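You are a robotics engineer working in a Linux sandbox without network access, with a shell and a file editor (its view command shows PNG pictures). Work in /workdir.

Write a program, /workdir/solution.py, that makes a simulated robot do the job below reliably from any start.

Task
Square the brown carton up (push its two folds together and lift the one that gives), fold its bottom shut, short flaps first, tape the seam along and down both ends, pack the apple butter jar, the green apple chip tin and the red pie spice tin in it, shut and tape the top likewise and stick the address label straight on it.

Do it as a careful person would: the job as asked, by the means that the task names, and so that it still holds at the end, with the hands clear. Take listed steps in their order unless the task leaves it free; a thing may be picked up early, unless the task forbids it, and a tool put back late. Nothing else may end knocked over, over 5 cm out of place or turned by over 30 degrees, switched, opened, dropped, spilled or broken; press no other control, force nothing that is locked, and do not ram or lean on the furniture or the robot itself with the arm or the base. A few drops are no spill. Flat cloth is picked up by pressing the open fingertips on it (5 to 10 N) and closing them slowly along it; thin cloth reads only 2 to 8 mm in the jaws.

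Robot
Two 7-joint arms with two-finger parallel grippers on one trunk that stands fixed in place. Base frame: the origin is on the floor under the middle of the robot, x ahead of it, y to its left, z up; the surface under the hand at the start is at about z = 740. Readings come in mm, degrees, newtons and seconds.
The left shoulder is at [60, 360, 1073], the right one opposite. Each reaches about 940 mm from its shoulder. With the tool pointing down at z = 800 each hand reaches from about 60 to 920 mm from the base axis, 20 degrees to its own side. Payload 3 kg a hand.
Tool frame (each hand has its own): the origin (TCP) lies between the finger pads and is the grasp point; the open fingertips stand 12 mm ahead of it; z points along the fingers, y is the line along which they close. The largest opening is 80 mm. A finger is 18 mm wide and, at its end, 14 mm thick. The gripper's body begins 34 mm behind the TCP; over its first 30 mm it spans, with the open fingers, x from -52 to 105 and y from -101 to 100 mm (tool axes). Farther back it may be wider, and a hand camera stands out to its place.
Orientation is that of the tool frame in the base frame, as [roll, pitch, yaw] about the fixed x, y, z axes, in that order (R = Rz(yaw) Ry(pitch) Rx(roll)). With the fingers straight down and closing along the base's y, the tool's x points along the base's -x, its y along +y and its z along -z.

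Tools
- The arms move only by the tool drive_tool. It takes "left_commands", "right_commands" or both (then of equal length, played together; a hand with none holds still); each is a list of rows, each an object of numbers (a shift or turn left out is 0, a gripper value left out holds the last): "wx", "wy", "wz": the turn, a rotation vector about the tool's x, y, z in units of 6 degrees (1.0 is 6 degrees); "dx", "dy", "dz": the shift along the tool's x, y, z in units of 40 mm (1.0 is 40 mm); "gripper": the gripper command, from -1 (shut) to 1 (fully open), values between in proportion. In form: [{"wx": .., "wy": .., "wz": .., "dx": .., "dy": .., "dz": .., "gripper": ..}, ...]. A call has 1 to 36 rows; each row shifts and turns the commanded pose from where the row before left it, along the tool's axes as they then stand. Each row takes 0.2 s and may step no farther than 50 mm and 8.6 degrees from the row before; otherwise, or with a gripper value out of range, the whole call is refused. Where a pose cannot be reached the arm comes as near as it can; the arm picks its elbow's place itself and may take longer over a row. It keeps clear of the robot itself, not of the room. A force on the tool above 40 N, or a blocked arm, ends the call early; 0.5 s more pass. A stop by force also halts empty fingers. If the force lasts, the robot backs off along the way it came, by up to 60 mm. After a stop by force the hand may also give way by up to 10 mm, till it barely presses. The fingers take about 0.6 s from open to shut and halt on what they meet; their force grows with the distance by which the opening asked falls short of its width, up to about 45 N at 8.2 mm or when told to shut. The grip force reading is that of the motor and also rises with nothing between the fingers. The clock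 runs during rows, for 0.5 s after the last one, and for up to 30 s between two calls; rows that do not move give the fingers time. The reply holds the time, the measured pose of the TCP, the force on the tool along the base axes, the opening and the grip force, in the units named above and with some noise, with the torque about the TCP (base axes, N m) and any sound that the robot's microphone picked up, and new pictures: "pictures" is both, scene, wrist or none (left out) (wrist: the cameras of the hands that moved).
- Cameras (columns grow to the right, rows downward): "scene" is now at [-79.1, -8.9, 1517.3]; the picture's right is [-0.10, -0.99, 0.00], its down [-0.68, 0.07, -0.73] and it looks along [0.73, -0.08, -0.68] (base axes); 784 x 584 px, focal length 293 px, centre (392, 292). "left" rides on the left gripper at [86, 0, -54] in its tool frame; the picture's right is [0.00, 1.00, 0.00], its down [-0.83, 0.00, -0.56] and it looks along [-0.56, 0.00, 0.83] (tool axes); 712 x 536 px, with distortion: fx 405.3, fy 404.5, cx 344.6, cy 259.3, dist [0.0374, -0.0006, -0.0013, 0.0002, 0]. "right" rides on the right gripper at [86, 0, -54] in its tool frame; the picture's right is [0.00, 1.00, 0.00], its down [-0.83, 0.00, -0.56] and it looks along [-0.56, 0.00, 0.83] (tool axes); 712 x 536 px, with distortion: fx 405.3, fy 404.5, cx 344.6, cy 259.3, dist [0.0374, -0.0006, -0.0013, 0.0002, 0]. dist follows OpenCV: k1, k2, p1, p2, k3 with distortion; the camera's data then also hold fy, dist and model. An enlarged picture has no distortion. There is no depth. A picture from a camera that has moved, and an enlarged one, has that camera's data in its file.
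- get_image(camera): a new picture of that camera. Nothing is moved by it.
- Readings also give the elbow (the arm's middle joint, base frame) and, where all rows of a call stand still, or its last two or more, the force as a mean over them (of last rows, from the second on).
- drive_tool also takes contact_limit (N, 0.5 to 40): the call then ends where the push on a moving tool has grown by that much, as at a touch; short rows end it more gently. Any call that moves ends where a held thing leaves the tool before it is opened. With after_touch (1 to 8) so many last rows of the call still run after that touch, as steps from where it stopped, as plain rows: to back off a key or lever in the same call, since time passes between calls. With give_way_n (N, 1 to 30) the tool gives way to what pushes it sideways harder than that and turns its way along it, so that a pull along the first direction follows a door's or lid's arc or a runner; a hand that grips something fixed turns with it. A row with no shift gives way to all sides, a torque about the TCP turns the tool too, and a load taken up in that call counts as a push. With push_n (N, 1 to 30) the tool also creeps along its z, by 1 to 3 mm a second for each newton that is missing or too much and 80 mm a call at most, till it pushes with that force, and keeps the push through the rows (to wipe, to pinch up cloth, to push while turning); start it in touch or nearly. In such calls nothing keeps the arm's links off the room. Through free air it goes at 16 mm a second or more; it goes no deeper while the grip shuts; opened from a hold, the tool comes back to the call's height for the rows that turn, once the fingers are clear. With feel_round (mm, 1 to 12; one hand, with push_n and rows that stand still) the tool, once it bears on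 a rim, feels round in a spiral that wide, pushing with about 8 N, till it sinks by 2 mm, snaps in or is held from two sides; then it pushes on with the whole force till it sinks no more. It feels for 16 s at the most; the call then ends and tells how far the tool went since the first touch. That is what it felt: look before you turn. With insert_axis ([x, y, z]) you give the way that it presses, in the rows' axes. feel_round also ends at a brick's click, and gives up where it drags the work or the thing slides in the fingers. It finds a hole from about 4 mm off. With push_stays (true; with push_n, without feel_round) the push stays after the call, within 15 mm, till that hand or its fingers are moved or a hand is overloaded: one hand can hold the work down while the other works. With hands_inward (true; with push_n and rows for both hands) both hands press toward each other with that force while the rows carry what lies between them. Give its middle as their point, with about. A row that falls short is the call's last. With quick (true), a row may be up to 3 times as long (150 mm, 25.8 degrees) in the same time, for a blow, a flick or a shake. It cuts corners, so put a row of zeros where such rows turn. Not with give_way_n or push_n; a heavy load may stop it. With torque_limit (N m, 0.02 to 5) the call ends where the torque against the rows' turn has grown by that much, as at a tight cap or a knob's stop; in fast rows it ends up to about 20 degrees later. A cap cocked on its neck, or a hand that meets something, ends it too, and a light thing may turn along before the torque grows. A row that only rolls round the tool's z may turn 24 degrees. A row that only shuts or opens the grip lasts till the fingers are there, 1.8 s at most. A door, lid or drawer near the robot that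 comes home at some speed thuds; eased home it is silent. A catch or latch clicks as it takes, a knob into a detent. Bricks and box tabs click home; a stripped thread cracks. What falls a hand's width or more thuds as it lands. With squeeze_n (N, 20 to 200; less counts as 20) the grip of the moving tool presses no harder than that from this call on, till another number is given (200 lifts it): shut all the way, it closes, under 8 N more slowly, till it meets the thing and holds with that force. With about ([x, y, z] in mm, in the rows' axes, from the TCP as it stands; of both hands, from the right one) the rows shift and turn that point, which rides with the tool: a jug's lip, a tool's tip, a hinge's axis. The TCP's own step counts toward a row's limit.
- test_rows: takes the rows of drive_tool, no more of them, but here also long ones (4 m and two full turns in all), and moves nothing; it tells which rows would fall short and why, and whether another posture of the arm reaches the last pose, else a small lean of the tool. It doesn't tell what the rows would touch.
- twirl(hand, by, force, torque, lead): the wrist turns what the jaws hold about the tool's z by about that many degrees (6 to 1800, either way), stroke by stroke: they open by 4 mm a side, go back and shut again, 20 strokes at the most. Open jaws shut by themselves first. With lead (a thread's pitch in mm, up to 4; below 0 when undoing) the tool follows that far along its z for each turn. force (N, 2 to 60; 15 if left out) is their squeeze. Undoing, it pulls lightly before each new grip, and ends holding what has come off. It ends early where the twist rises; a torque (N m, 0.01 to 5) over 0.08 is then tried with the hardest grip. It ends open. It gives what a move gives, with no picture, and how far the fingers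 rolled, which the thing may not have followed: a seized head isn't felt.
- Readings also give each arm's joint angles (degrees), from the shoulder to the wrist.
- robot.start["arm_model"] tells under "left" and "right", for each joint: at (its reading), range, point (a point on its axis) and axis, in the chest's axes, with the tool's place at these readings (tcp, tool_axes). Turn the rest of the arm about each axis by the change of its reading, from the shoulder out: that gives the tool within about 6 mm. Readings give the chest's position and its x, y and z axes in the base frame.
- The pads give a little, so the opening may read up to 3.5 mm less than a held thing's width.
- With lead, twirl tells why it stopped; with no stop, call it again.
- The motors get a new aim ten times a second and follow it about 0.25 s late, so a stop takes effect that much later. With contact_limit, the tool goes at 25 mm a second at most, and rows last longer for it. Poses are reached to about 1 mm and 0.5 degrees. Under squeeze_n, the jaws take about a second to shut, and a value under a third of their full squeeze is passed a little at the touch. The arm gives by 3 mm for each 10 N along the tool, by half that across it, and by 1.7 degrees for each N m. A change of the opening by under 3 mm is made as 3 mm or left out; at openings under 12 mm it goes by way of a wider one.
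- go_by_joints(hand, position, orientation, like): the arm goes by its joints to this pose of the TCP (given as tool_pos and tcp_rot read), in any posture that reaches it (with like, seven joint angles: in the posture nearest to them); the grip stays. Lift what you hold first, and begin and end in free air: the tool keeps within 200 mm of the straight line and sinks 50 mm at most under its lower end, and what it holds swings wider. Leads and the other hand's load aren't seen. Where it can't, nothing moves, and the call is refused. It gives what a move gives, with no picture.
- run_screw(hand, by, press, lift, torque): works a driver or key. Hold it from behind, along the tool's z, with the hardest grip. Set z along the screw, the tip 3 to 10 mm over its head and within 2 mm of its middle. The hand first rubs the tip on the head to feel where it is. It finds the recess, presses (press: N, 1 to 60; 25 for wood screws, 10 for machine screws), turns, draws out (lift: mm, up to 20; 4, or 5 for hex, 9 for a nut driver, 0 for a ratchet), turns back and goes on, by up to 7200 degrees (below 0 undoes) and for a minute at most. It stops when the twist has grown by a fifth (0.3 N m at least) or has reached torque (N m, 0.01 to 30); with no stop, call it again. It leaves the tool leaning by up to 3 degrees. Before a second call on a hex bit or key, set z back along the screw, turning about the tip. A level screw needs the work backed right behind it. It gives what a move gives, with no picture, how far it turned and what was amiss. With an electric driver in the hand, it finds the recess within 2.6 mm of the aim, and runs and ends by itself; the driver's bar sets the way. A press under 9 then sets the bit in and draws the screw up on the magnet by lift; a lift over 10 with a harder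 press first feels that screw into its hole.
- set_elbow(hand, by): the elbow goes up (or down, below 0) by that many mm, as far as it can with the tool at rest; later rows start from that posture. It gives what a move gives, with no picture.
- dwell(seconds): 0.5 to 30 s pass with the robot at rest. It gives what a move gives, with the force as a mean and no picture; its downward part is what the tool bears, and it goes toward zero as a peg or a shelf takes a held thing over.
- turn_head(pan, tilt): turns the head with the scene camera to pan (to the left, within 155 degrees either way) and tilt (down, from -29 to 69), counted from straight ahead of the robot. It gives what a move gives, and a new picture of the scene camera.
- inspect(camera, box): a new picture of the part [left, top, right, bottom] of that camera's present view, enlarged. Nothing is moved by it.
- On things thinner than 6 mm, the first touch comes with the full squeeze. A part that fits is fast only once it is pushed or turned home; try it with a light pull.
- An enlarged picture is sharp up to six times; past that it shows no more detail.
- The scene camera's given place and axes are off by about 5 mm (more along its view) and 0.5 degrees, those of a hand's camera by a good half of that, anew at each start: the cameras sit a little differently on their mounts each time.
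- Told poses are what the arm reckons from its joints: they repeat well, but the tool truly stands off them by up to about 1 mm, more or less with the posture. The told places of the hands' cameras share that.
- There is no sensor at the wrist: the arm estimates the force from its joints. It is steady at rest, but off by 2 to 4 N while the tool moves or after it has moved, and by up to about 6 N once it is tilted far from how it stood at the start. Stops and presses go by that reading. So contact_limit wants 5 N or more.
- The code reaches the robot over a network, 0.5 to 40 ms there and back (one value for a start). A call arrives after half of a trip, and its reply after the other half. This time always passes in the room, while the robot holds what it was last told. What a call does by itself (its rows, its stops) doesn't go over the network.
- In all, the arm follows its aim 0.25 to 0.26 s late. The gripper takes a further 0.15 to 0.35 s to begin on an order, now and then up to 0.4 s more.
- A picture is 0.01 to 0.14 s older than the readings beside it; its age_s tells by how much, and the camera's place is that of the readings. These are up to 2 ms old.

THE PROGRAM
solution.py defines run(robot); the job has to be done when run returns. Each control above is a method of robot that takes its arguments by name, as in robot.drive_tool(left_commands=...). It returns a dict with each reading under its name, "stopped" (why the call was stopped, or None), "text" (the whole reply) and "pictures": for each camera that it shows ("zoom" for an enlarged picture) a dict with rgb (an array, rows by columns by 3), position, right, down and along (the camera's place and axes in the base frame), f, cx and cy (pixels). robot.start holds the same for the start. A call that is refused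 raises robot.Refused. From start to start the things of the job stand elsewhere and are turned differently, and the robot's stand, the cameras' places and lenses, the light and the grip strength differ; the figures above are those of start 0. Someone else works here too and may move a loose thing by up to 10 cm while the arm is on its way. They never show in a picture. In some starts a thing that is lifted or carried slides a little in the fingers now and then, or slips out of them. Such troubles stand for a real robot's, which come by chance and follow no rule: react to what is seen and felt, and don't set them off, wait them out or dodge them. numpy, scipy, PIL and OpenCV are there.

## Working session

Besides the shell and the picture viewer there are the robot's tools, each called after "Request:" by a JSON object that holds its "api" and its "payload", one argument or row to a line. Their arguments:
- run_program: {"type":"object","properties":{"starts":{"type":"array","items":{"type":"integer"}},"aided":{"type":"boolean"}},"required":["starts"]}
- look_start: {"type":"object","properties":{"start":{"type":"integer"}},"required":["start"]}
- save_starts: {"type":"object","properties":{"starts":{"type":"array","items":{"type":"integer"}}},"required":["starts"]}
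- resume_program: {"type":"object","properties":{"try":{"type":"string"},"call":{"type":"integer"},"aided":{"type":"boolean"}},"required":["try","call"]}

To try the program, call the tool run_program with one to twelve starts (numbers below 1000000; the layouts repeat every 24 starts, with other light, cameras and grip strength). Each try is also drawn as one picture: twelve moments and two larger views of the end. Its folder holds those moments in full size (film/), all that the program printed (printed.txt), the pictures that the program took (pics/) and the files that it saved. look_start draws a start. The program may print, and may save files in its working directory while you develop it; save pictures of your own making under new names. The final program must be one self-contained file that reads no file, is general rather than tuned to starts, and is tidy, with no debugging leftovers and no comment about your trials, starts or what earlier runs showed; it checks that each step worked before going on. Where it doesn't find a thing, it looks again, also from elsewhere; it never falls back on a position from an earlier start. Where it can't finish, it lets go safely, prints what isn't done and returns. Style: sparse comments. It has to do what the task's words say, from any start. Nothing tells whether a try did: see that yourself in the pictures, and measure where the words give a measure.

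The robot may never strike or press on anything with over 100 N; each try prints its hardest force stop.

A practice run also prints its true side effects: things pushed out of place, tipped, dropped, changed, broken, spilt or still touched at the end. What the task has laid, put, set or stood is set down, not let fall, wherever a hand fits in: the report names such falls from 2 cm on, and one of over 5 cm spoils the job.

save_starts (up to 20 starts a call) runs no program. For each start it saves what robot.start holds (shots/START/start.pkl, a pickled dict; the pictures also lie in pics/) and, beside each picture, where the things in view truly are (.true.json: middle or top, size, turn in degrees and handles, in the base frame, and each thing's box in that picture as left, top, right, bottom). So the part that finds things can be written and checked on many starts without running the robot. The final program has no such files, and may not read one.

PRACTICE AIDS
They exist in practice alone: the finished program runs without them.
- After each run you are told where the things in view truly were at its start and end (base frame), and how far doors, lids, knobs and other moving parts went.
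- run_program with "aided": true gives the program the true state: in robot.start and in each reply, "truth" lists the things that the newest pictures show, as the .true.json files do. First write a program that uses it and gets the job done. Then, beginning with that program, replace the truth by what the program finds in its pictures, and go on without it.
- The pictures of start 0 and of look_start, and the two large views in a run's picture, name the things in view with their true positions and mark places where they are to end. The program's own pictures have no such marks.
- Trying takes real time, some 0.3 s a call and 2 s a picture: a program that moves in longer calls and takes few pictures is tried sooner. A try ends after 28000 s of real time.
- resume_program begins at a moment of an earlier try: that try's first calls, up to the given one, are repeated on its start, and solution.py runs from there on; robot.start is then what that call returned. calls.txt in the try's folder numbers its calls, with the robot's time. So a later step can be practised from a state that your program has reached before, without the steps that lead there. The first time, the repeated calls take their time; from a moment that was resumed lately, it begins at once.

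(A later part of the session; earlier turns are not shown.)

```bash
cd /workdir && cat src/f_job.py src/g_square.py
```

```text
# ---------------------------------------------------------------- the job's state

Site = namedtuple('Site', 'work flat shelf')


class Job:
    def __init__(self, robot):
        self.arms = Arms(robot)
        self.eyes = Eyes(self.arms)
        self.goods = {}  # those that stand on the table
        self.packed = {}
        self.fold_heights = itertools.cycle((9, 10.5, 8))
        self.box = self.gun = self.gun_home = self.label = self.site = self.lifted = None
        self.bottom_up, self.flaps, self.tape_run = True, OPEN, False

    def rim(self):
        """The height of the upper long flaps' hinges."""
        return TABLE + 2 * LONG_HINGE + (FLAP if self.bottom_up else CARD / 2) + 0.5

    def on_box(self, along, across, z):
        return level(self.box, z) + along * heading(self.box[2]) + across * heading(self.box[2] + 90)

    def attempt(self, step, tries=3):
        """Repeats a step, which looks afresh each time, until it works."""
        for tries_left in reversed(range(tries)):
            try:
                return step(self)
            except Trouble as trouble:
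                if not tries_left:
                    raise
                print(f'Trying again: {trouble}')
                self.arms.let_go()

    def obstacles(self):
        return self.goods if self.bottom_up else {**self.goods, OPEN_CARTON: self.box}

    def locate_flat_carton(self):
        self.arms.home()
        place = find_flat_carton(self.eyes.zoom_at(self.box, 230), self.eyes.table)
        self.box = self.eyes.search('flat carton', find_flat_carton, 'left') if place is None else place

    def locate_box(self, name, shape, guesses=((),), doubt=(), above=0):
        """Fits the carton's place near where it should be, and any further parameters from their guesses."""
        self.arms.home()
        options = dict(doubt=V(30, 30, 15, *doubt))
        for radius, shifts in ((150, (0,)), (250, (-70, 0, 70))):
            views = [self.eyes.zoom_at(self.box, radius, 260)]
            starts = [V(*self.box + shift, *guess) for shift in block(shifts, shifts, (0,)) for guess in guesses]
            found = best_fit(shape, starts, views[0], 'card', 0.7, reaches=(30, 20, 10, 5, 3, 2), **options)
            if found is not None:
                break
        else:
            raise Trouble(f'the carton is not seen {name}')
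        if above:
            views.append(self.eyes.look_over('left', found, above, 170, found[2] + 180))
            found, _ = fit(shape, found, views, 'card', (5, 3, 2), **options)
            self.arms.home('left')
        self.box = found[:3]
        return found[3:], views


def look_round(job):
    """Finds everything and picks the places to work at."""
    eyes = job.eyes
    job.arms.home()
    job.box = eyes.survey()
    job.gun = eyes.search('tape gun', find_gun, 'right')
    job.label = eyes.search('address label', find_label, 'right')
    for good in GOODS:
        job.goods[good] = look_for(job, good)[:2]
    feeder_side = feeder_outline(job.label)[:, 1].max()
    table = eyes.table
    free_to = table.front + 380 if table.leaflet is None else table.leaflet[:, 0].min()
    x = max(table.front + 90, min(610, free_to - 225))
    flat = V(x, max(40, feeder_side + 305), -90)
    # This place and turn of the seam leave the taping arm the most room in its joints.
    y, azimuth = (np.interp(x, (525, 610, 645), values) for values in ((80, 10, -15), (10, 1, -3)))
    work = V(x, max(y, feeder_side + 130), azimuth)
    job.site = Site(work, flat, max(flat[1] + 335, job.box[1] + 250))


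# ---------------------------------------------------------------- the jar and the tins

HAND_POINTS = np.vstack([block((-9, 9), (-54, -40, 40, 54), (TIP,)), block((-9, 9), (-66, 66), (-9,)),
                         block((-28, 28), range(-102, 103, 17), (-37, -68, -100)), block((-52,), (-20, 20), (-45, -83)),
                         block((50, 68, 86), (-13, 13), (-37,)), block((105,), (-13, 13), (-52,)),
                         drum((0, 0), 48, (-110, -140))[::3]])
FIRM, SHALLOW = 16, 2  # how far from a good's top the TCP holds it
RAISING = ((180, -30), (0, 50))  # turns and tilts from which the hand can bring a fallen good upright

# The camera lies toward the azimuth; a positive tilt raises it.
Clasp = namedtuple('Clasp', 'x y z azimuth tilt')


def clasp_pose(clasp, up=0):
    x, y, z, azimuth, tilt = clasp
    return pose((x, y, z + up), aim(sin(tilt) * heading(azimuth) - cos(tilt) * Z, heading(azimuth)))


def clasp_way(start, end, up):
    return [clasp_pose(clasp, up) for clasp in np.linspace(start, end, 10)]


def upright_clasps(good, place, tilts, depth):
    return [Clasp(*place, TABLE + good.height - depth, azimuth, tilt) for tilt in tilts for azimuth in range(75, 256, 15)]


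def fallen_clasps(good, place, turns_and_tilts):
    grip = level(place) - (good.height / 2 - FIRM) * heading(place[2])
    return [Clasp(*grip[:2], TABLE + good.radius + 2, (place[2] + turn + 40) % 360 - 40, tilt) for turn, tilt in turns_and_tilts]


def room(good, things, points):
    """How far the points keep from the things other than that good."""
    return min([np.hypot(*(points[points[:, 2] < TABLE + other.height + 8, :2] - place[:2]).T).min(initial=999) - other.radius
                for other, place in things.items() if other != good], default=50)


def best_clasp(good, things, clasps):
    """The one in which the left hand keeps clearest of the other things and of its joints' limits, or None."""
    rated = []
    for clasp in clasps:
        clear = room(good, things, carry(clasp_pose(clasp), HAND_POINTS))
        margin = leeway('left', clasp_pose(clasp), clasp_pose(clasp, 110)) if clear > 7 else -1
        if margin > 5:
            rated.append((min(clear, 25) + min(margin, 25) - 0.3 * abs(clasp.tilt) - 0.04 * abs(clasp.azimuth - 180), clasp))
    return max(rated)[1] if rated else None


def packing_clasp(good, things):
    return best_clasp(good, things, upright_clasps(good, things[good], [good.tilt], SHALLOW))


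def holds(arms, good):
    return abs(arms.opening('left') + 1.5 - 2 * good.lid_radius) < 6


def look_for(job, good):
    return job.eyes.search(good.name, lambda view, table: find_good(view, table, good, job.gun), 'left')


def approach(job, good, clasp):
    """Brings the open hand over a standing good and aims the clasp anew by its camera."""
    arms, top = job.arms, TABLE + good.height - clasp.z
    arms.go('left', [clasp_pose(clasp, 130), clasp_pose(clasp, top + 50)], jaws=80)
    arms.go('left', clasp_pose(clasp, top + 26), step=15, wait=2)
    view = job.eyes.look('left')
    place, _ = fit(partial(lid, good), V(*clasp[:2]), [view], good.colour, (10, 5, 3))
    if apart(place, clasp) > 10 or view.tone(good.colour)[silhouette(view, lid(good, place)) > 0].mean() < 0.55:
        raise Trouble(f'the {good.name} is not where it was')
    return Clasp(*place, *clasp[2:])


def take_good(job, good, clasp):
    arms = job.arms
    if arms.go('left', clasp_pose(clasp), step=10, wait=1, contact_limit=9):
        raise Trouble(f'the fingers struck the {good.name}')
    arms.grip('left', 0)
    if not holds(arms, good):
        raise Trouble(f'the fingers missed the {good.name}')


def move_good(job, good, start, end):
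    """Carries it no higher than the things on the way demand, and sets it down."""
    arms, held = job.arms, drum((0, 0), good.radius + 10, (TABLE + 10,))
    swept = np.vstack([[*carry(T, HAND_POINTS), *held + level(T[:3, 3], 0)] for T in clasp_way(start, end, 26)[1:-1]])
    up = 26 if room(good, job.obstacles(), swept) > 7 else 92
    take_good(job, good, start)
    arms.go('left', clasp_way(start, end, up) + [clasp_pose(end, 20)], step=20, turn=6)
    if not holds(arms, good):
        raise Trouble(f'the {good.name} slipped out of the fingers')
    arms.go('left', clasp_pose(end, -1), step=5, wait=1, contact_limit=7)
    arms.grip('left', 80)
    arms.go('left', clasp_pose(end, 110), step=25)
    job.goods[good] = V(end.x, end.y)


def shelved(job, good):
    return job.goods[good][1] > job.site.shelf - 8 and packing_clasp(good, job.goods) is not None


def shelf_places(job, good):
    """Free places beside the working area from which this good, and those already there, can be packed."""
    table, shelf = job.eyes.table, job.site.shelf
    near = max(table.front + 50, 480)
    spots = block(np.arange(near, 810, 20), np.arange(shelf, table.left - 45, 20), (0,))[:, :2]
    for spacing, spot in itertools.product((95, 75), sorted(spots, key=lambda p: p[0] + 0.7 * p[1])):
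        goods = {**job.goods, good: spot}
        if all(apart(spot, place) > spacing for other, place in goods.items() if other != good):
            if all(packing_clasp(other, goods) for other in goods if other == good or shelved(job, other)):
                yield spot


def plan_aside(job, goods):
    """The first of these goods that can be put aside, with the clasps for taking it and for setting it down."""
    for good in goods:
        pick = partial(best_clasp, good, job.obstacles())
        start = pick(upright_clasps(good, job.goods[good], (0, -15, -25, -35, -42), FIRM))
        for spot in shelf_places(job, good) if start else ():
            end = pick(upright_clasps(good, spot, [start.tilt], FIRM))
            if end:
                return good, start, end
    raise Trouble('the goods stand so that the hand cannot get at them')


def put_aside(job, goods):
    good, start, end = plan_aside(job, goods)
    move_good(job, good, approach(job, good, start), end)


def plan_raising(job, good, place):
    """Clasps that stand a fallen good on the shelf or lay it where this can be done next, or None."""
    pick = partial(best_clasp, good, job.obstacles())
    for hold in (*RAISING, *itertools.product((180, 0), (0, -20, 25))):
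        start = pick(fallen_clasps(good, place, [hold]))
        for spot in shelf_places(job, good) if start else ():
            if hold in RAISING:
                end = pick(upright_clasps(good, spot, [start.tilt - math.copysign(90, start.tilt)], FIRM))
            else:
                places = [p for p in block(spot[:1], spot[1:], range(-90, 91, 30)) if pick(fallen_clasps(good, p, RAISING))]
                end = pick([clasp for p in places for clasp in fallen_clasps(good, p, [hold])])
            if end and leeway('left', *clasp_way(start, end, 60)) > 5:
                return start, end
    return None


def locate_goods(job):
    """Finds the goods that are still on the table, and stands up any that has fallen over."""
    for _ in range(6):
        places = {good: look_for(job, good) for good in job.goods}
        job.goods = {good: place[:2] for good, place in places.items()}
        fallen = next((good for good in places if len(places[good]) == 3), None)
        if fallen is None:
            return
        clasps = plan_raising(job, fallen, places[fallen])
        if clasps:
            job.arms.go('left', [clasp_pose(clasps[0], up) for up in (220, 130, 70)], jaws=80, step=30)
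            move_good(job, fallen, *clasps)
        else:
            put_aside(job, [good for good in places if 0 < apart(places[good], places[fallen]) < 130])
    raise Trouble('the goods do not stay upright')


def make_room(job):
    for _ in range(6):
        locate_goods(job)
        in_the_way = [good for good in GOODS if not shelved(job, good)]
        if not in_the_way:
            return
        put_aside(job, sorted(in_the_way, key=lambda good: -good.tilt))
    raise Trouble('the goods are still in the way')


# ---------------------------------------------------------------- squaring the carton up

def slide_carton(job):
    """Draws the flat carton, with two fingertips on it, to where both hands get at its folds."""
    def fingers(place, turn):
        return pose(level(place, TABLE + 25), down(180 + turn))

    arms = job.arms
    for _ in range(6):
        job.locate_flat_carton()
        goal = job.site.flat
        turn = np.clip(wrap(goal[2] - job.box[2]), -110, 110)
        if apart(job.box, goal) < 12 and abs(turn) < 5:
            return
        T = fingers(job.box, -turn / 2)
        hand = 'left' if leeway('left', T, shifted(T, 120 * Z)) > 10 else 'right'
        if leeway(hand, fingers(goal, turn / 2)) < 10:
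            goal = V(goal[0], 0)
        arms.go(hand, [shifted(T, 120 * Z), shifted(T, 12 * Z)], jaws=80)
        arms.go(hand, shifted(T, -3 * Z), step=4)
        arms.go(hand, [], wait=4, push_n=12)
        arms.sync(hand)
        T = arms.aimed[hand]
        way = [T] * 3 + [pose(V(T[0, 3], goal[1], T[2, 3]), T[:3, :3]), pose(level(goal, T[2, 3]), down(180 + turn / 2))]
        arms.go(hand, way, step=12, turn=4, push_n=12)
        arms.sync(hand)
        arms.go(hand, shifted(arms.aimed[hand], 120 * Z), wait=2)
        arms.sync(hand)
        job.box = V(*goal[:2], job.box[2] + turn)
    raise Trouble('the flat carton does not follow the fingers')


class Folds:
    """Hand poses at the lying carton: u runs along the wall on the table, from its middle to the right."""
    LEFT_TIP, OPENING = V(-9, 0, TIP), 36

    def __init__(self, arms, place, corner):
        self.arms, self.right = arms, heading(place[2])
        self.ahead = np.cross(Z, self.right)
        self.origin = level(place) - 70 * cos(corner) * self.right

    def left_at(self, u, z, lean=0):
        R = aim(rot(self.ahead, -lean) @ -Z, -self.right)
        return pose(self.origin + u * self.right + z * Z - R @ self.LEFT_TIP, R)

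    def right_tip(self, finger):
        return V(0, finger * self.OPENING / 2, TIP)

    def right_at(self, u, z, lean=20, finger=-1):
        R = aim(rot(self.ahead, lean) @ -Z, -self.ahead)
        return pose(self.origin + u * self.right + z * Z - R @ self.right_tip(finger), R)

    def where(self, hand, tip):
        p = carry(self.arms.pose(hand), tip) - self.origin
        return p @ self.right, p[2]

    def squeeze(self):
        return (self.arms.force('right') - self.arms.force('left')) @ self.right / 2


def open_carton(job, height):
    """Pushes the folds together, the right one at that height, and lifts it; the right hand stays on it."""
    arms = job.arms
    folds = Folds(arms, job.box, 2)

    def beside(inward):
        return folds.left_at(inward - 114, 1.5), folds.right_at(254 - inward, height)

    def tips():
        return folds.where('left', folds.LEFT_TIP)[0], folds.where('right', folds.right_tip(-1))[0]

    def follow(legs, **options):
        """Each leg: the corner's angle, the fingers' preload, the left end's rise and the left hand's lean."""
        lefts = [folds.left_at(left + 140 * (1 - cos(corner)) - 4 * sin(corner) + 200 * (1 - cos(rise)) + preload,
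                               1.5 + 200 * sin(rise), lean) for corner, preload, rise, lean in legs]
        rights = [folds.right_at(right - preload, 140 * sin(corner) + 1) for corner, preload, _, _ in legs]
        arms.move(lefts, rights, **options)

    arms.move(folds.left_at(-114, 130), folds.right_at(254, 130), jaws={'left': 45, 'right': folds.OPENING})
    arms.move(folds.left_at(-114, 35), folds.right_at(254, 40), step=30)
    if arms.move(*beside(0), step=8, wait=2, contact_limit=12):
        raise Trouble('a finger struck the flat carton')
    idle, inward = folds.squeeze(), 12
    while True:
        arms.move(*beside(inward), step=3, wait=2)
        if folds.squeeze() - idle > 29:
            break
        inward += min(8, (32 - folds.squeeze() + idle) * 0.42)
        if inward > 42:
            arms.move(*beside(0), step=5)
            raise Trouble('the folds do not push back')
    left, right = tips()
    give = (inward - 114 - left + right - 254 + inward) / 2
    follow([(6, give, 0, 0), (10, give, 0, 0), (14, give * 0.8, 0, 0), (20, give * 0.45, 0, 0)], step=5, wait=1)
    if right - left - np.ptp(tips()) < 4.2:
        arms.move(*[[near, far] for near, far in zip(beside(14), beside(0))], step=5)
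        raise Trouble('the fold does not give')
    follow([(30, 4, 0, 0), (40, 2, 0, 0), (48, 1, 0, 0), (54, 1, 2, 14), (62, 1, 4, 27), (72, 0, 7, 38),
            (80, 0, 7, 40), (88, 0, 7, 40)], step=7, turn=4)
    T = arms.aimed['right']
    arms.go('right', [T] * 4 + [shifted(T, -15 * folds.right)], step=4, push_n=17, push_stays=True)
    T = arms.aimed['left']
    arms.go('left', [shifted(T, -15 * folds.right), shifted(T, 20 * Z - 45 * folds.right)], step=8)
    arms.go('left', [shifted(T, 130 * Z - 110 * folds.right), HOME['left']])
    return folds


def overbend(job, folds, seconds):
    """Leans the walls well past upright and holds them there, since card springs back."""
    arms, tip = job.arms, folds.right_tip(1)
    arms.go('right', shifted(arms.aimed['right'], -25 * folds.right), step=5, push_n=14)
    foot = folds.where('right', tip)[0] - 140 * cos(104)

    def on_corner(corner, dz, lean=4):
        return folds.right_at(foot + 140 * cos(corner), 140 * sin(corner) + dz, lean, 1)

    arms.go('right', [on_corner(110, 5, 14), on_corner(117, 4, 8), on_corner(125, 4), on_corner(133, 4)], step=7)
    arms.go('right', [], wait=8, push_n=9, push_stays=True)
    arms.call('dwell', seconds=seconds)
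    u, z = folds.where('right', tip)
    foot, dz = u - 140 * cos(135), z - 140 * sin(135)
    arms.go('right', [on_corner(corner, dz - 2) for corner in (128, 120, 112, 105, 97, 90)] + [on_corner(90, dz + 12)], step=7)
    arms.go('right', [on_corner(90, dz + 90), HOME['right']], wait=2)
    arms.sync()
    job.box = V(*(folds.origin + (foot - 100) * folds.right)[:2], job.box[2])


def locate_lying(job):
    (corner,), _ = job.locate_box('opened up', lambda p: lying_carton(p[:3], p[3]), [(90,)], (20,))
    return corner


def square_up(job):
    slide_carton(job)
    overbend(job, open_carton(job, next(job.fold_heights)), 28)
    corner = locate_lying(job)
    if abs(corner - 90) > 8:
        raise Trouble(f'the carton stands at {corner:.0f} degrees, not square')


def hang_by_flap(job, hinge, way):
    """Pinches a level flap whose hinge lies along `way` from the hand, lifts the carton and lets it hang."""
    arms = job.arms
    R = aim(cos(20) * way - sin(20) * Z, np.cross(Z, way))
    T = pose(hinge - 47 * R[:, 2], R)
    arms.swing('left', shifted(T, 130 * Z - 110 * R[:, 2]), wrist_over('left', T)[1])
    arms.go('left', [shifted(T, 50 * Z - 80 * R[:, 2]), shifted(T, -55 * R[:, 2])], jaws=78)
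    arms.go('left', T, step=15)
    if not 1 < arms.grip('left', 0, wait=3) < 7:
        raise Trouble('the fingers missed the flap')
    return T


def stand_bottom_up(job):
    arms, work = job.arms, job.site.work
    corner = locate_lying(job)
    right = heading(job.box[2])
    ahead = np.cross(Z, right)
    T = hang_by_flap(job, level(job.box, TABLE + 145) + 70 * cos(corner) * right - LONG_HINGE * ahead, ahead)
    hanging = pose(level(job.box, TABLE + 290), down(90))
    U = pose(level(work, TABLE + 223) + HALF_WIDTH * heading(work[2] + 90), down(work[2] + 180))
    arms.go('left', [shifted(T, 50 * Z), between(shifted(T, 130 * Z), hanging, 0.5), hanging, shifted(U, 45 * Z)], step=25, turn=6)
    arms.go('left', U, step=8, wait=2)
    arms.grip('left', 30)
    arms.go('left', shifted(U, 60 * Z), step=15)
    job.box = work.copy()
    locate_standing(job, OPEN)
```

```bash
cd /workdir && cat src/h_close.py src/i_tape.py
```

```text
# ---------------------------------------------------------------- folding the flaps

def locate_standing(job, *guesses, close=False):
    """Finds the standing carton and the angles of its upper flaps, which are like one of the guesses."""
    def shape(p):
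        return standing_carton(p[:3], p[3:7], p[7], job.bottom_up)

    above = job.rim() - TABLE + 290 if close else 0
    found, views = job.locate_box('standing', shape, [(*flaps, 90) for flaps in guesses], (6, 6, 6, 6, 4), above)
    job.flaps = V(*(angle if angle < -25 else flap_angle(job, views, flap, found[4]) for flap, angle in enumerate(found[:4])))
    if job.flaps[[LEFT, RIGHT]].max() > 20:
        job.flaps[[NEAR, FAR]] = SPRUNG[[NEAR, FAR]]
    return views


def flap_angle(job, views, flap, corner):
    """A folded flap is no part of the outline, so it is found by the sharp lines of its three edges."""
    slopes = [np.dstack(np.gradient(np.log(view.rgb[..., 0] + 20))[::-1]) for view in views]
    edges = (((1, 5), (3, 7)), ((0, 1), (2, 3)), ((4, 5), (6, 7)))

    def sharpness(slope, a, b):
        normal = unit(b - a)[::-1] * V(1, -1)
        lines = a + np.linspace(0.15, 0.85, 20)[:, None] * (b - a) + V(-1, 0, 1)[:, None, None] * normal
        steep = abs(sample(slope, lines) @ normal)
        return (steep / (steep + 0.05)).mean(1).max()

    def match(angle):
        slab = standing_carton(job.box, OPEN + angle, corner, job.bottom_up)[3 * flap + 1]
        return sum(max(sharpness(slope, *view.project(slab[list(ends)])) for ends in faces)
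                   for view, slope in zip(views, slopes) for faces in edges)

    return max(range(-40 if flap in (LEFT, RIGHT) else -10, 91, 2), key=match)


def touching(R, point, normal):
    """The pose with axes R whose fingertips touch, at point, a face with that outward normal."""
    return pose(point - R @ V(9 * np.clip(-5 * R[:, 0] @ normal, -1, 1), 0, TIP), R)


def preload(angle):
    return np.interp(angle, (0, 30), (3, 1))


def fold_short(hand, job, start):
    """Shut fingertips follow a short flap's edge past level: the left hand the near one, the right the far one."""
    arms, sign = job.arms, 1 if hand == 'left' else -1
    inward, side = sign * heading(job.box[2]), sign * heading(job.box[2] + 90)
    hinge = job.on_box(-sign * HALF_LENGTH, sign * 27, job.rim() - 4)
    most = 108 if job.bottom_up else 104

    def edge(angle, dz):
        lean = 0 if hand == 'left' else np.interp(angle, (20, 65), (20, 0))
        R = aim(-cos(lean) * Z - sin(lean) * side, side)
        tip = hinge + (70 * sin(angle) - 4) * inward + (70 * cos(angle) + 1.75 * sin(angle) + dz) * Z + 9 * side
        return pose(tip - R @ V(9, 0, TIP), R)

    start = start if start > 8 else 0
    arms.go(hand, [edge(start, 70), edge(start, 14)], jaws=0, step=30)
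    arms.go(hand, edge(start, -preload(start)), step=7, wait=1)
    arms.go(hand, [edge(a, -preload(a)) for a in np.linspace(start + 5, start + 30, 6)], step=6)
    arms.go(hand, [edge(a, -1) for a in np.linspace(start + 40, most, 8)], step=10, wait=3)
    arms.go(hand, [edge(a, 2) for a in np.linspace(most, 50, 5)] + [edge(50, 15)], step=14)
    arms.go(hand, [edge(50, 110), HOME[hand]])


def long_edge(job, hand, angle, dz):
    """Shut fingertips on the edge of the long flap on that hand's side."""
    inward = heading(job.box[2] + (-90 if hand == 'left' else 90))
    tilt = np.interp(angle, (0, 55), (10 if hand == 'left' else 28, 42))
    R = aim(sin(tilt) * inward - cos(tilt) * Z, -inward)
    along, outer = sin(angle) * inward + cos(angle) * Z, sin(angle) * Z - cos(angle) * inward
    edge = level(job.box, job.rim()) - HALF_WIDTH * inward + 70 * along + (1.75 + 9 * max(0, sin(angle + tilt - 90))) * outer
    return pose(edge + dz * Z - TIP * R[:, 2], R)


def long_arc(job, hand, first, last, steps):
    return [long_edge(job, hand, a, -preload(a)) for a in np.linspace(first, last, steps)]


def leave_long(job, hand):
    arms = job.arms
    arms.go(hand, [long_edge(job, hand, a, 3) for a in np.linspace(90, 35, 5)] + [long_edge(job, hand, 35, 40)], step=14)
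    arms.go(hand, [long_edge(job, hand, 20, 100), HOME[hand]])


def fold_right_long(job, start):
    """The left hand keeps both short flaps down until the long one is over them."""
    arms, left, start = job.arms, heading(job.box[2] + 90), start - 3.5

    def hold(dz):
        return pose(job.on_box(0, 38, job.rim() - 4 + TIP + dz), down(job.box[2] + 90))

    over = long_edge(job, 'right', start, 20)
    arms.move([hold(150), hold(55)], [shifted(over, 70 * Z - 60 * left), over], jaws={'left': 80, 'right': 0}, step=30)
    arms.go('left', hold(1), step=8, wait=1)
    arms.go('right', long_arc(job, 'right', start, start, 1), step=7, wait=2)
    arms.go('right', long_arc(job, 'right', start + 5, 40, 9), step=7)
    arms.go('left', [hold(30), shifted(hold(90), 4 * left), shifted(hold(170), 60 * left), HOME['left']], step=30)
    arms.go('right', long_arc(job, 'right', 48, 91, 6), step=9, wait=3)
    leave_long(job, 'right')


def fold_left_long(job, start):
    arms, start = job.arms, start - 1
    arms.go('left', [long_edge(job, 'left', start, 80), long_edge(job, 'left', start, 14)], jaws=0, step=30)
    arms.go('left', long_arc(job, 'left', start, start, 1), step=7, wait=1)
    arms.go('left', long_arc(job, 'left', start + 5, 30, 7) + long_arc(job, 'left', 40, 91, 6), step=9, wait=3)
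    leave_long(job, 'left')


def fold_flaps(job):
    """The short flaps first. Each one springs back to about its rest angle until tape holds it."""
    order = ((NEAR, partial(fold_short, 'left'), 57), (FAR, partial(fold_short, 'right'), 57),
             (RIGHT, fold_right_long, 41), (LEFT, fold_left_long, 41))
    locate_standing(job, job.flaps, close=True)
    for k, (flap, fold, rest) in enumerate(order):
        if any(job.flaps[later] > angle - 16 for later, _, angle in order[k:]):
            continue
        before = job.flaps.copy()
        fold(job, before[flap])
        job.flaps[flap] = rest
        locate_standing(job, job.flaps, before, close=True)
        if job.flaps[flap] <= rest - 16:
            raise Trouble('a flap has not stayed folded')


# ---------------------------------------------------------------- taping

# The hand in the gun's frame. So tilted, the camera's housing backs the handle against the roll's weight.
GUN_GRIP = pose((-36, -18.4, -6), aim(V(sin(13.5), 0, -cos(13.5)), -X))
GUN_SLIDING_GRIP = pose((-45, -18.4, 13), aim(-Z, -X))
ROLLER, ROLLER_RADIUS = V(141.5, -51.9, -1), 12


def locate_gun(job):
    job.gun = job.eyes.search('tape gun', find_gun, 'right')
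    T = gun_frame(job.gun) @ GUN_GRIP
    job.arms.go('right', shifted(T, 120 * Z - 29 * heading(job.gun[2])), jaws=50, wait=2)
    place = best_fit(gun_red_parts, [job.gun], job.eyes.look('right'), 'red', 0.6, reaches=(10, 5, 3, 2))
    if place is None:
        raise Trouble('the tape gun is not where it was')
    job.gun = place


def holds_gun(arms):
    return 16 < arms.opening('right') < 28


def grip_gun(job, grip):
    arms, T = job.arms, gun_frame(job.gun) @ grip
    arms.go('right', pose(level(T[:3, 3], TABLE + 75), T[:3, :3]), jaws=46, step=25)
    if arms.go('right', T, step=10, wait=1, contact_limit=12):
        raise Trouble('the fingers struck the tape gun')
    arms.grip('right', 0)
    if not holds_gun(arms):
        raise Trouble('the fingers missed the tape gun')
    return T


def slide_gun(job, to):
    arms, T = job.arms, grip_gun(job, GUN_SLIDING_GRIP)
    U = gun_frame(to) @ GUN_SLIDING_GRIP
    arms.go('right', [shifted(T, 1.5 * Z), shifted(U, 1.5 * Z), U], step=12, wait=1)
    arms.grip('right', 50, wait=1)
    arms.go('right', shifted(U, 45 * Z), step=20)
    job.gun = to


def room_for_gun(job, near):
    """The nearest place for the gun where the hand that holds it keeps clear of the label feeder."""
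    outline = cv2.convexHull(np.vstack([feeder_outline(job.label), *label_sheet(job.label)])[:, :2].astype(np.float32))
    for shift in range(0, 90, 5):
        place = near - shift * Y
        points = carry(gun_frame(place) @ GUN_GRIP, HAND_POINTS)
        if all(cv2.pointPolygonTest(outline, tuple(p[:2]), True) < -14 for p in points[points[:, 2] < LABEL_Z + 8]):
            break
    return place


def take_gun(job):
    """Lifts the gun from wherever it lies; job.gun is then where it is to be put down."""
    locate_gun(job)
    if job.gun_home is None:
        job.gun_home = job.gun
    place = room_for_gun(job, job.gun)
    if apart(place, job.gun) > 7:
        slide_gun(job, place)
        locate_gun(job)
    T = grip_gun(job, GUN_GRIP)
    job.arms.go('right', shifted(T, 120 * Z), step=15, wait=2)
    if not holds_gun(job.arms):
        raise Trouble('the tape gun slipped out of the fingers')
    job.gun = room_for_gun(job, job.gun_home)


def gun_way(job):
    """From over the gun's place to beside the carton. It turns nose down near the robot, where the arm has room."""
    T = gun_frame(job.gun) @ GUN_GRIP
    turning = pose((min(T[0, 3], 630), -400, 985), T[:3, :3])
    return [shifted(T, 120 * Z), turning, shifted(roller_at(job, 20, job.rim() + 70, 0), -200 * Y)]


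def put_gun_down(job):
    arms, T, way = job.arms, gun_frame(job.gun) @ GUN_GRIP, gun_way(job)
    arms.go('right', way[::-1] if arms.aimed['right'][2, 2] > -0.7 else way[0], step=25, turn=6)
    arms.go('right', shifted(T, 0.5 * Z), step=5, wait=2, contact_limit=9)
    arms.grip('right', 46, wait=1)
    arms.go('right', shifted(T, 110 * Z), step=25)


def return_gun(job):
    locate_gun(job)
    if apart(job.gun, job.gun_home) > 100 or abs(wrap(job.gun[2] - job.gun_home[2])) > 20:
        take_gun(job)
        put_gun_down(job)
        locate_gun(job)
    if apart(job.gun, job.gun_home) > 15:
        slide_gun(job, job.gun_home)
        job.gun = job.eyes.search('tape gun', find_gun, 'right')
    job.arms.home()
    if apart(job.gun, job.gun_home) > 25:
        raise Trouble('the tape gun is not back in its place')


def roller_at(job, along, z, lean):
    """The hand's pose for the gun with its roller there on the seam, its handle leaning away from the robot."""
    ahead = heading(job.box[2])
    nose, roll_side = -cos(lean) * Z - sin(lean) * ahead, cos(lean) * ahead - sin(lean) * Z
    R = np.column_stack([nose, roll_side, np.cross(nose, roll_side)])
    return pose(job.on_box(along, 0, z) - R @ ROLLER, R) @ GUN_GRIP


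def hold_flaps(job):
    def hold(dz):
        return pose(job.on_box(-75, 0, job.rim() + 2 + TIP + dz), down(job.box[2] + 180))

    arms = job.arms
    arms.go('left', [hold(110), hold(60)], jaws=70, step=30, wait=1)
    idle = arms.force('left')[2]
    arms.go('left', hold(-7), step=8, wait=2)
    if arms.force('left')[2] - idle < 6:
        raise Trouble('the fingers have not come down on the flaps')


def hold_from_the_side(job):
    """Once tape holds the far half of the seam, the left hand makes way for the gun."""
    arms, top = job.arms, job.rim() + 1.75
    ahead, left = heading(job.box[2]), heading(job.box[2] + 90)

    def side(dz):
        return touching(aim(-left - Z, left), job.on_box(10, 56, top + dz), Z)

    T = arms.aimed['left']
    arms.go('left', shifted(T, 25 * Z), step=8)
    arms.go('left', [shifted(T, 40 * Z + 60 * left - 20 * ahead), shifted(T, 60 * Z + 160 * left - 20 * ahead),
                     shifted(side(60), 110 * left), side(25)], jaws=60)
    arms.go('left', side(-10), step=8, wait=2)


def run_tape(job):
    """Up the far wall, along the seam and down the near wall, where a tilt of the gun cuts the tape.

    The roller is felt onto each face and lifted round the corners, on which it would jam.
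    """
    arms, top, ahead = job.arms, job.rim() + 1.75, heading(job.box[2])
    wall, shut = HALF_LENGTH + CARD / 2 + ROLLER_RADIUS, arms.opening('right')

    def at(along, dz, lean, sag=0):
        T = roller_at(job, along, top + dz, lean)
        return turned(T, T[:3, 3], np.cross(Z, ahead), -sag)

    def pried():
        """The angle by which the gun has turned between the jaws, going by their opening."""
        return (arms.opening('right') - shut) / 0.26

    def bear(way, normal, push, give):
        """How far into the face the roller is aimed to push so hard, with give mm for a newton.

        Where the push pries the jaws open first, it also tells how much more would be needed.
        """
        idle, width, depth = arms.force('right') @ normal, arms.opening('right'), push * give * 0.7
        for _ in range(5):
            arms.go('right', way(depth), step=4, wait=2)
            missing = (push - (arms.force('right') @ normal - idle)) * give
            if missing < 1.5 * give:
                return depth + min(missing, 0), 0
            if arms.opening('right') > width + 0.35:
                return depth, 5
            depth += min(missing, 4)
        raise Trouble('the roller does not bear on the carton')

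    def roll(*way):
        if arms.go('right', way, step=5, wait=1, contact_limit=15):
            raise Trouble('the tape gun caught on the carton')

    arms.go('right', gun_way(job), step=25, turn=6)
    for harder in (0, 3, 6):
        arms.go('right', at(140, 45, -4), step=25, turn=6)
        arms.go('right', at(wall + 14, -47, -4), step=20, wait=2)
        depth, more = bear(lambda d: at(wall - d, -47, -4), ahead, 6.5, 1.1)
        snaps, far = arms.snaps, wall - depth - more - harder
        roll(at(far, -10, -4), at(far, -2, -4), at(far + 4, 20, -4))
        arms.go('right', at(94, 20, 5), step=6, turn=4, wait=2)
        high = ROLLER_RADIUS - bear(lambda d: at(94, ROLLER_RADIUS - d, 5), Z, 8, 0.5)[0]
        if arms.snaps == snaps:
            break
        arms.go('right', at(94, 45, 5), step=10)
    roll(at(20, high, 15))
    hold_from_the_side(job)
    roll(at(-40, high - 1, 8), at(-98, high - 1.5, 5))
    # The flatter the gun lies, the less the wall's push pries a weak grip open.
    flat = np.interp(arms.squeeze('right'), (20, 30), (-76, -64))
    arms.go('right', [at(-108, high + 6, 0), at(-wall - 4, high, -30), at(-wall - 7, -9, flat)], step=12, turn=5, wait=2)
    sag = pried()
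    depth, more = bear(lambda d: at(d - wall, -9, flat, sag), -ahead, 6.5, 0.7)
    roll(at(depth + more / 2 - wall, -50, flat, sag))
    for depth, lean in ((50, -52), (50, -42), (50, -38), (50, -35), (48, -31)):
        arms.go('right', at(2 - wall, -depth, lean, pried()), turn=3, wait=1)
        if 'snap' in arms.last['text']:
            break
    arms.go('right', shifted(arms.aimed['right'], -28 * ahead), step=15)
    job.tape_run = True


def leave_seam(job):
    """The gun comes off the carton before the hand that steadies it."""
    arms, top = job.arms, job.rim() + 1.75
    roller = carry(arms.aimed['right'] @ inverse(GUN_GRIP), ROLLER)
    over_carton = roller[1] > job.box[1] - 100
    if over_carton:
        arms.go('right', shifted(arms.aimed['right'], max(0, top + 45 - roller[2]) * Z), step=15)
    T = arms.aimed['left']
    arms.go('left', [shifted(T, 70 * Z), shifted(T, 100 * Z + 80 * heading(job.box[2] + 90)), HOME['left']], step=30)
    if over_carton:
        arms.go('right', roller_at(job, -60, top + 80, 0), step=25, turn=6)


def taped(job, view, stations, least):
    """Whether at nearly all the stations (along, z) the carton's middle differs in colour from its sides."""
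    def colours(across):
        points = np.array([[job.on_box(along, b, z) for b in across] for along, z in stations])
        return np.log(np.median(sample(view.rgb, view.project(points)), axis=1) + 10)

    sides = (colours(range(-55, -36, 2)) + colours(range(37, 56, 2))) / 2
    return (np.linalg.norm(colours(range(-12, 13, 2)) - sides, axis=1) > least).mean() > 0.9


def seam_taped(job, view):
    stations = [(along, job.rim() + 1.75) for along in range(-90, 91, 6)]
    return job.flaps[[LEFT, RIGHT]].min() > 70 and taped(job, view, stations, 0.09)


def fully_taped(job):
    def end_taped(view, along):
        return taped(job, view, [(along, top - depth) for depth in range(12, 36, 2)], 0.4)

    view, _ = locate_standing(job, SHUT, SPRUNG, close=True)
    top, wall = job.rim() + 1.75, HALF_LENGTH + CARD / 2
    if not (seam_taped(job, view) and end_taped(view, -wall)):
        return False
    aside = pose(job.on_box(40, 120, top + 120), down(job.box[2] + 100))
    job.arms.go('left', aside, jaws=80)
    view = job.eyes.look_over('left', job.on_box(wall, 0, 0), top - TABLE + 110, 75, job.box[2] + 15)
    job.arms.go('left', aside)
    return end_taped(view, wall)


def tape_seam(job):
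    if not (job.tape_run and fully_taped(job)):
        locate_standing(job, SPRUNG, SHUT, close=True)
        job.attempt(take_gun)
        try:
            hold_flaps(job)
            run_tape(job)
        finally:
            leave_seam(job)
            if holds_gun(job.arms):
                put_gun_down(job)
        if not fully_taped(job):
            job.tape_run = False
            raise Trouble('the tape does not run along the seam and down both ends')
    job.tape_run = False
```

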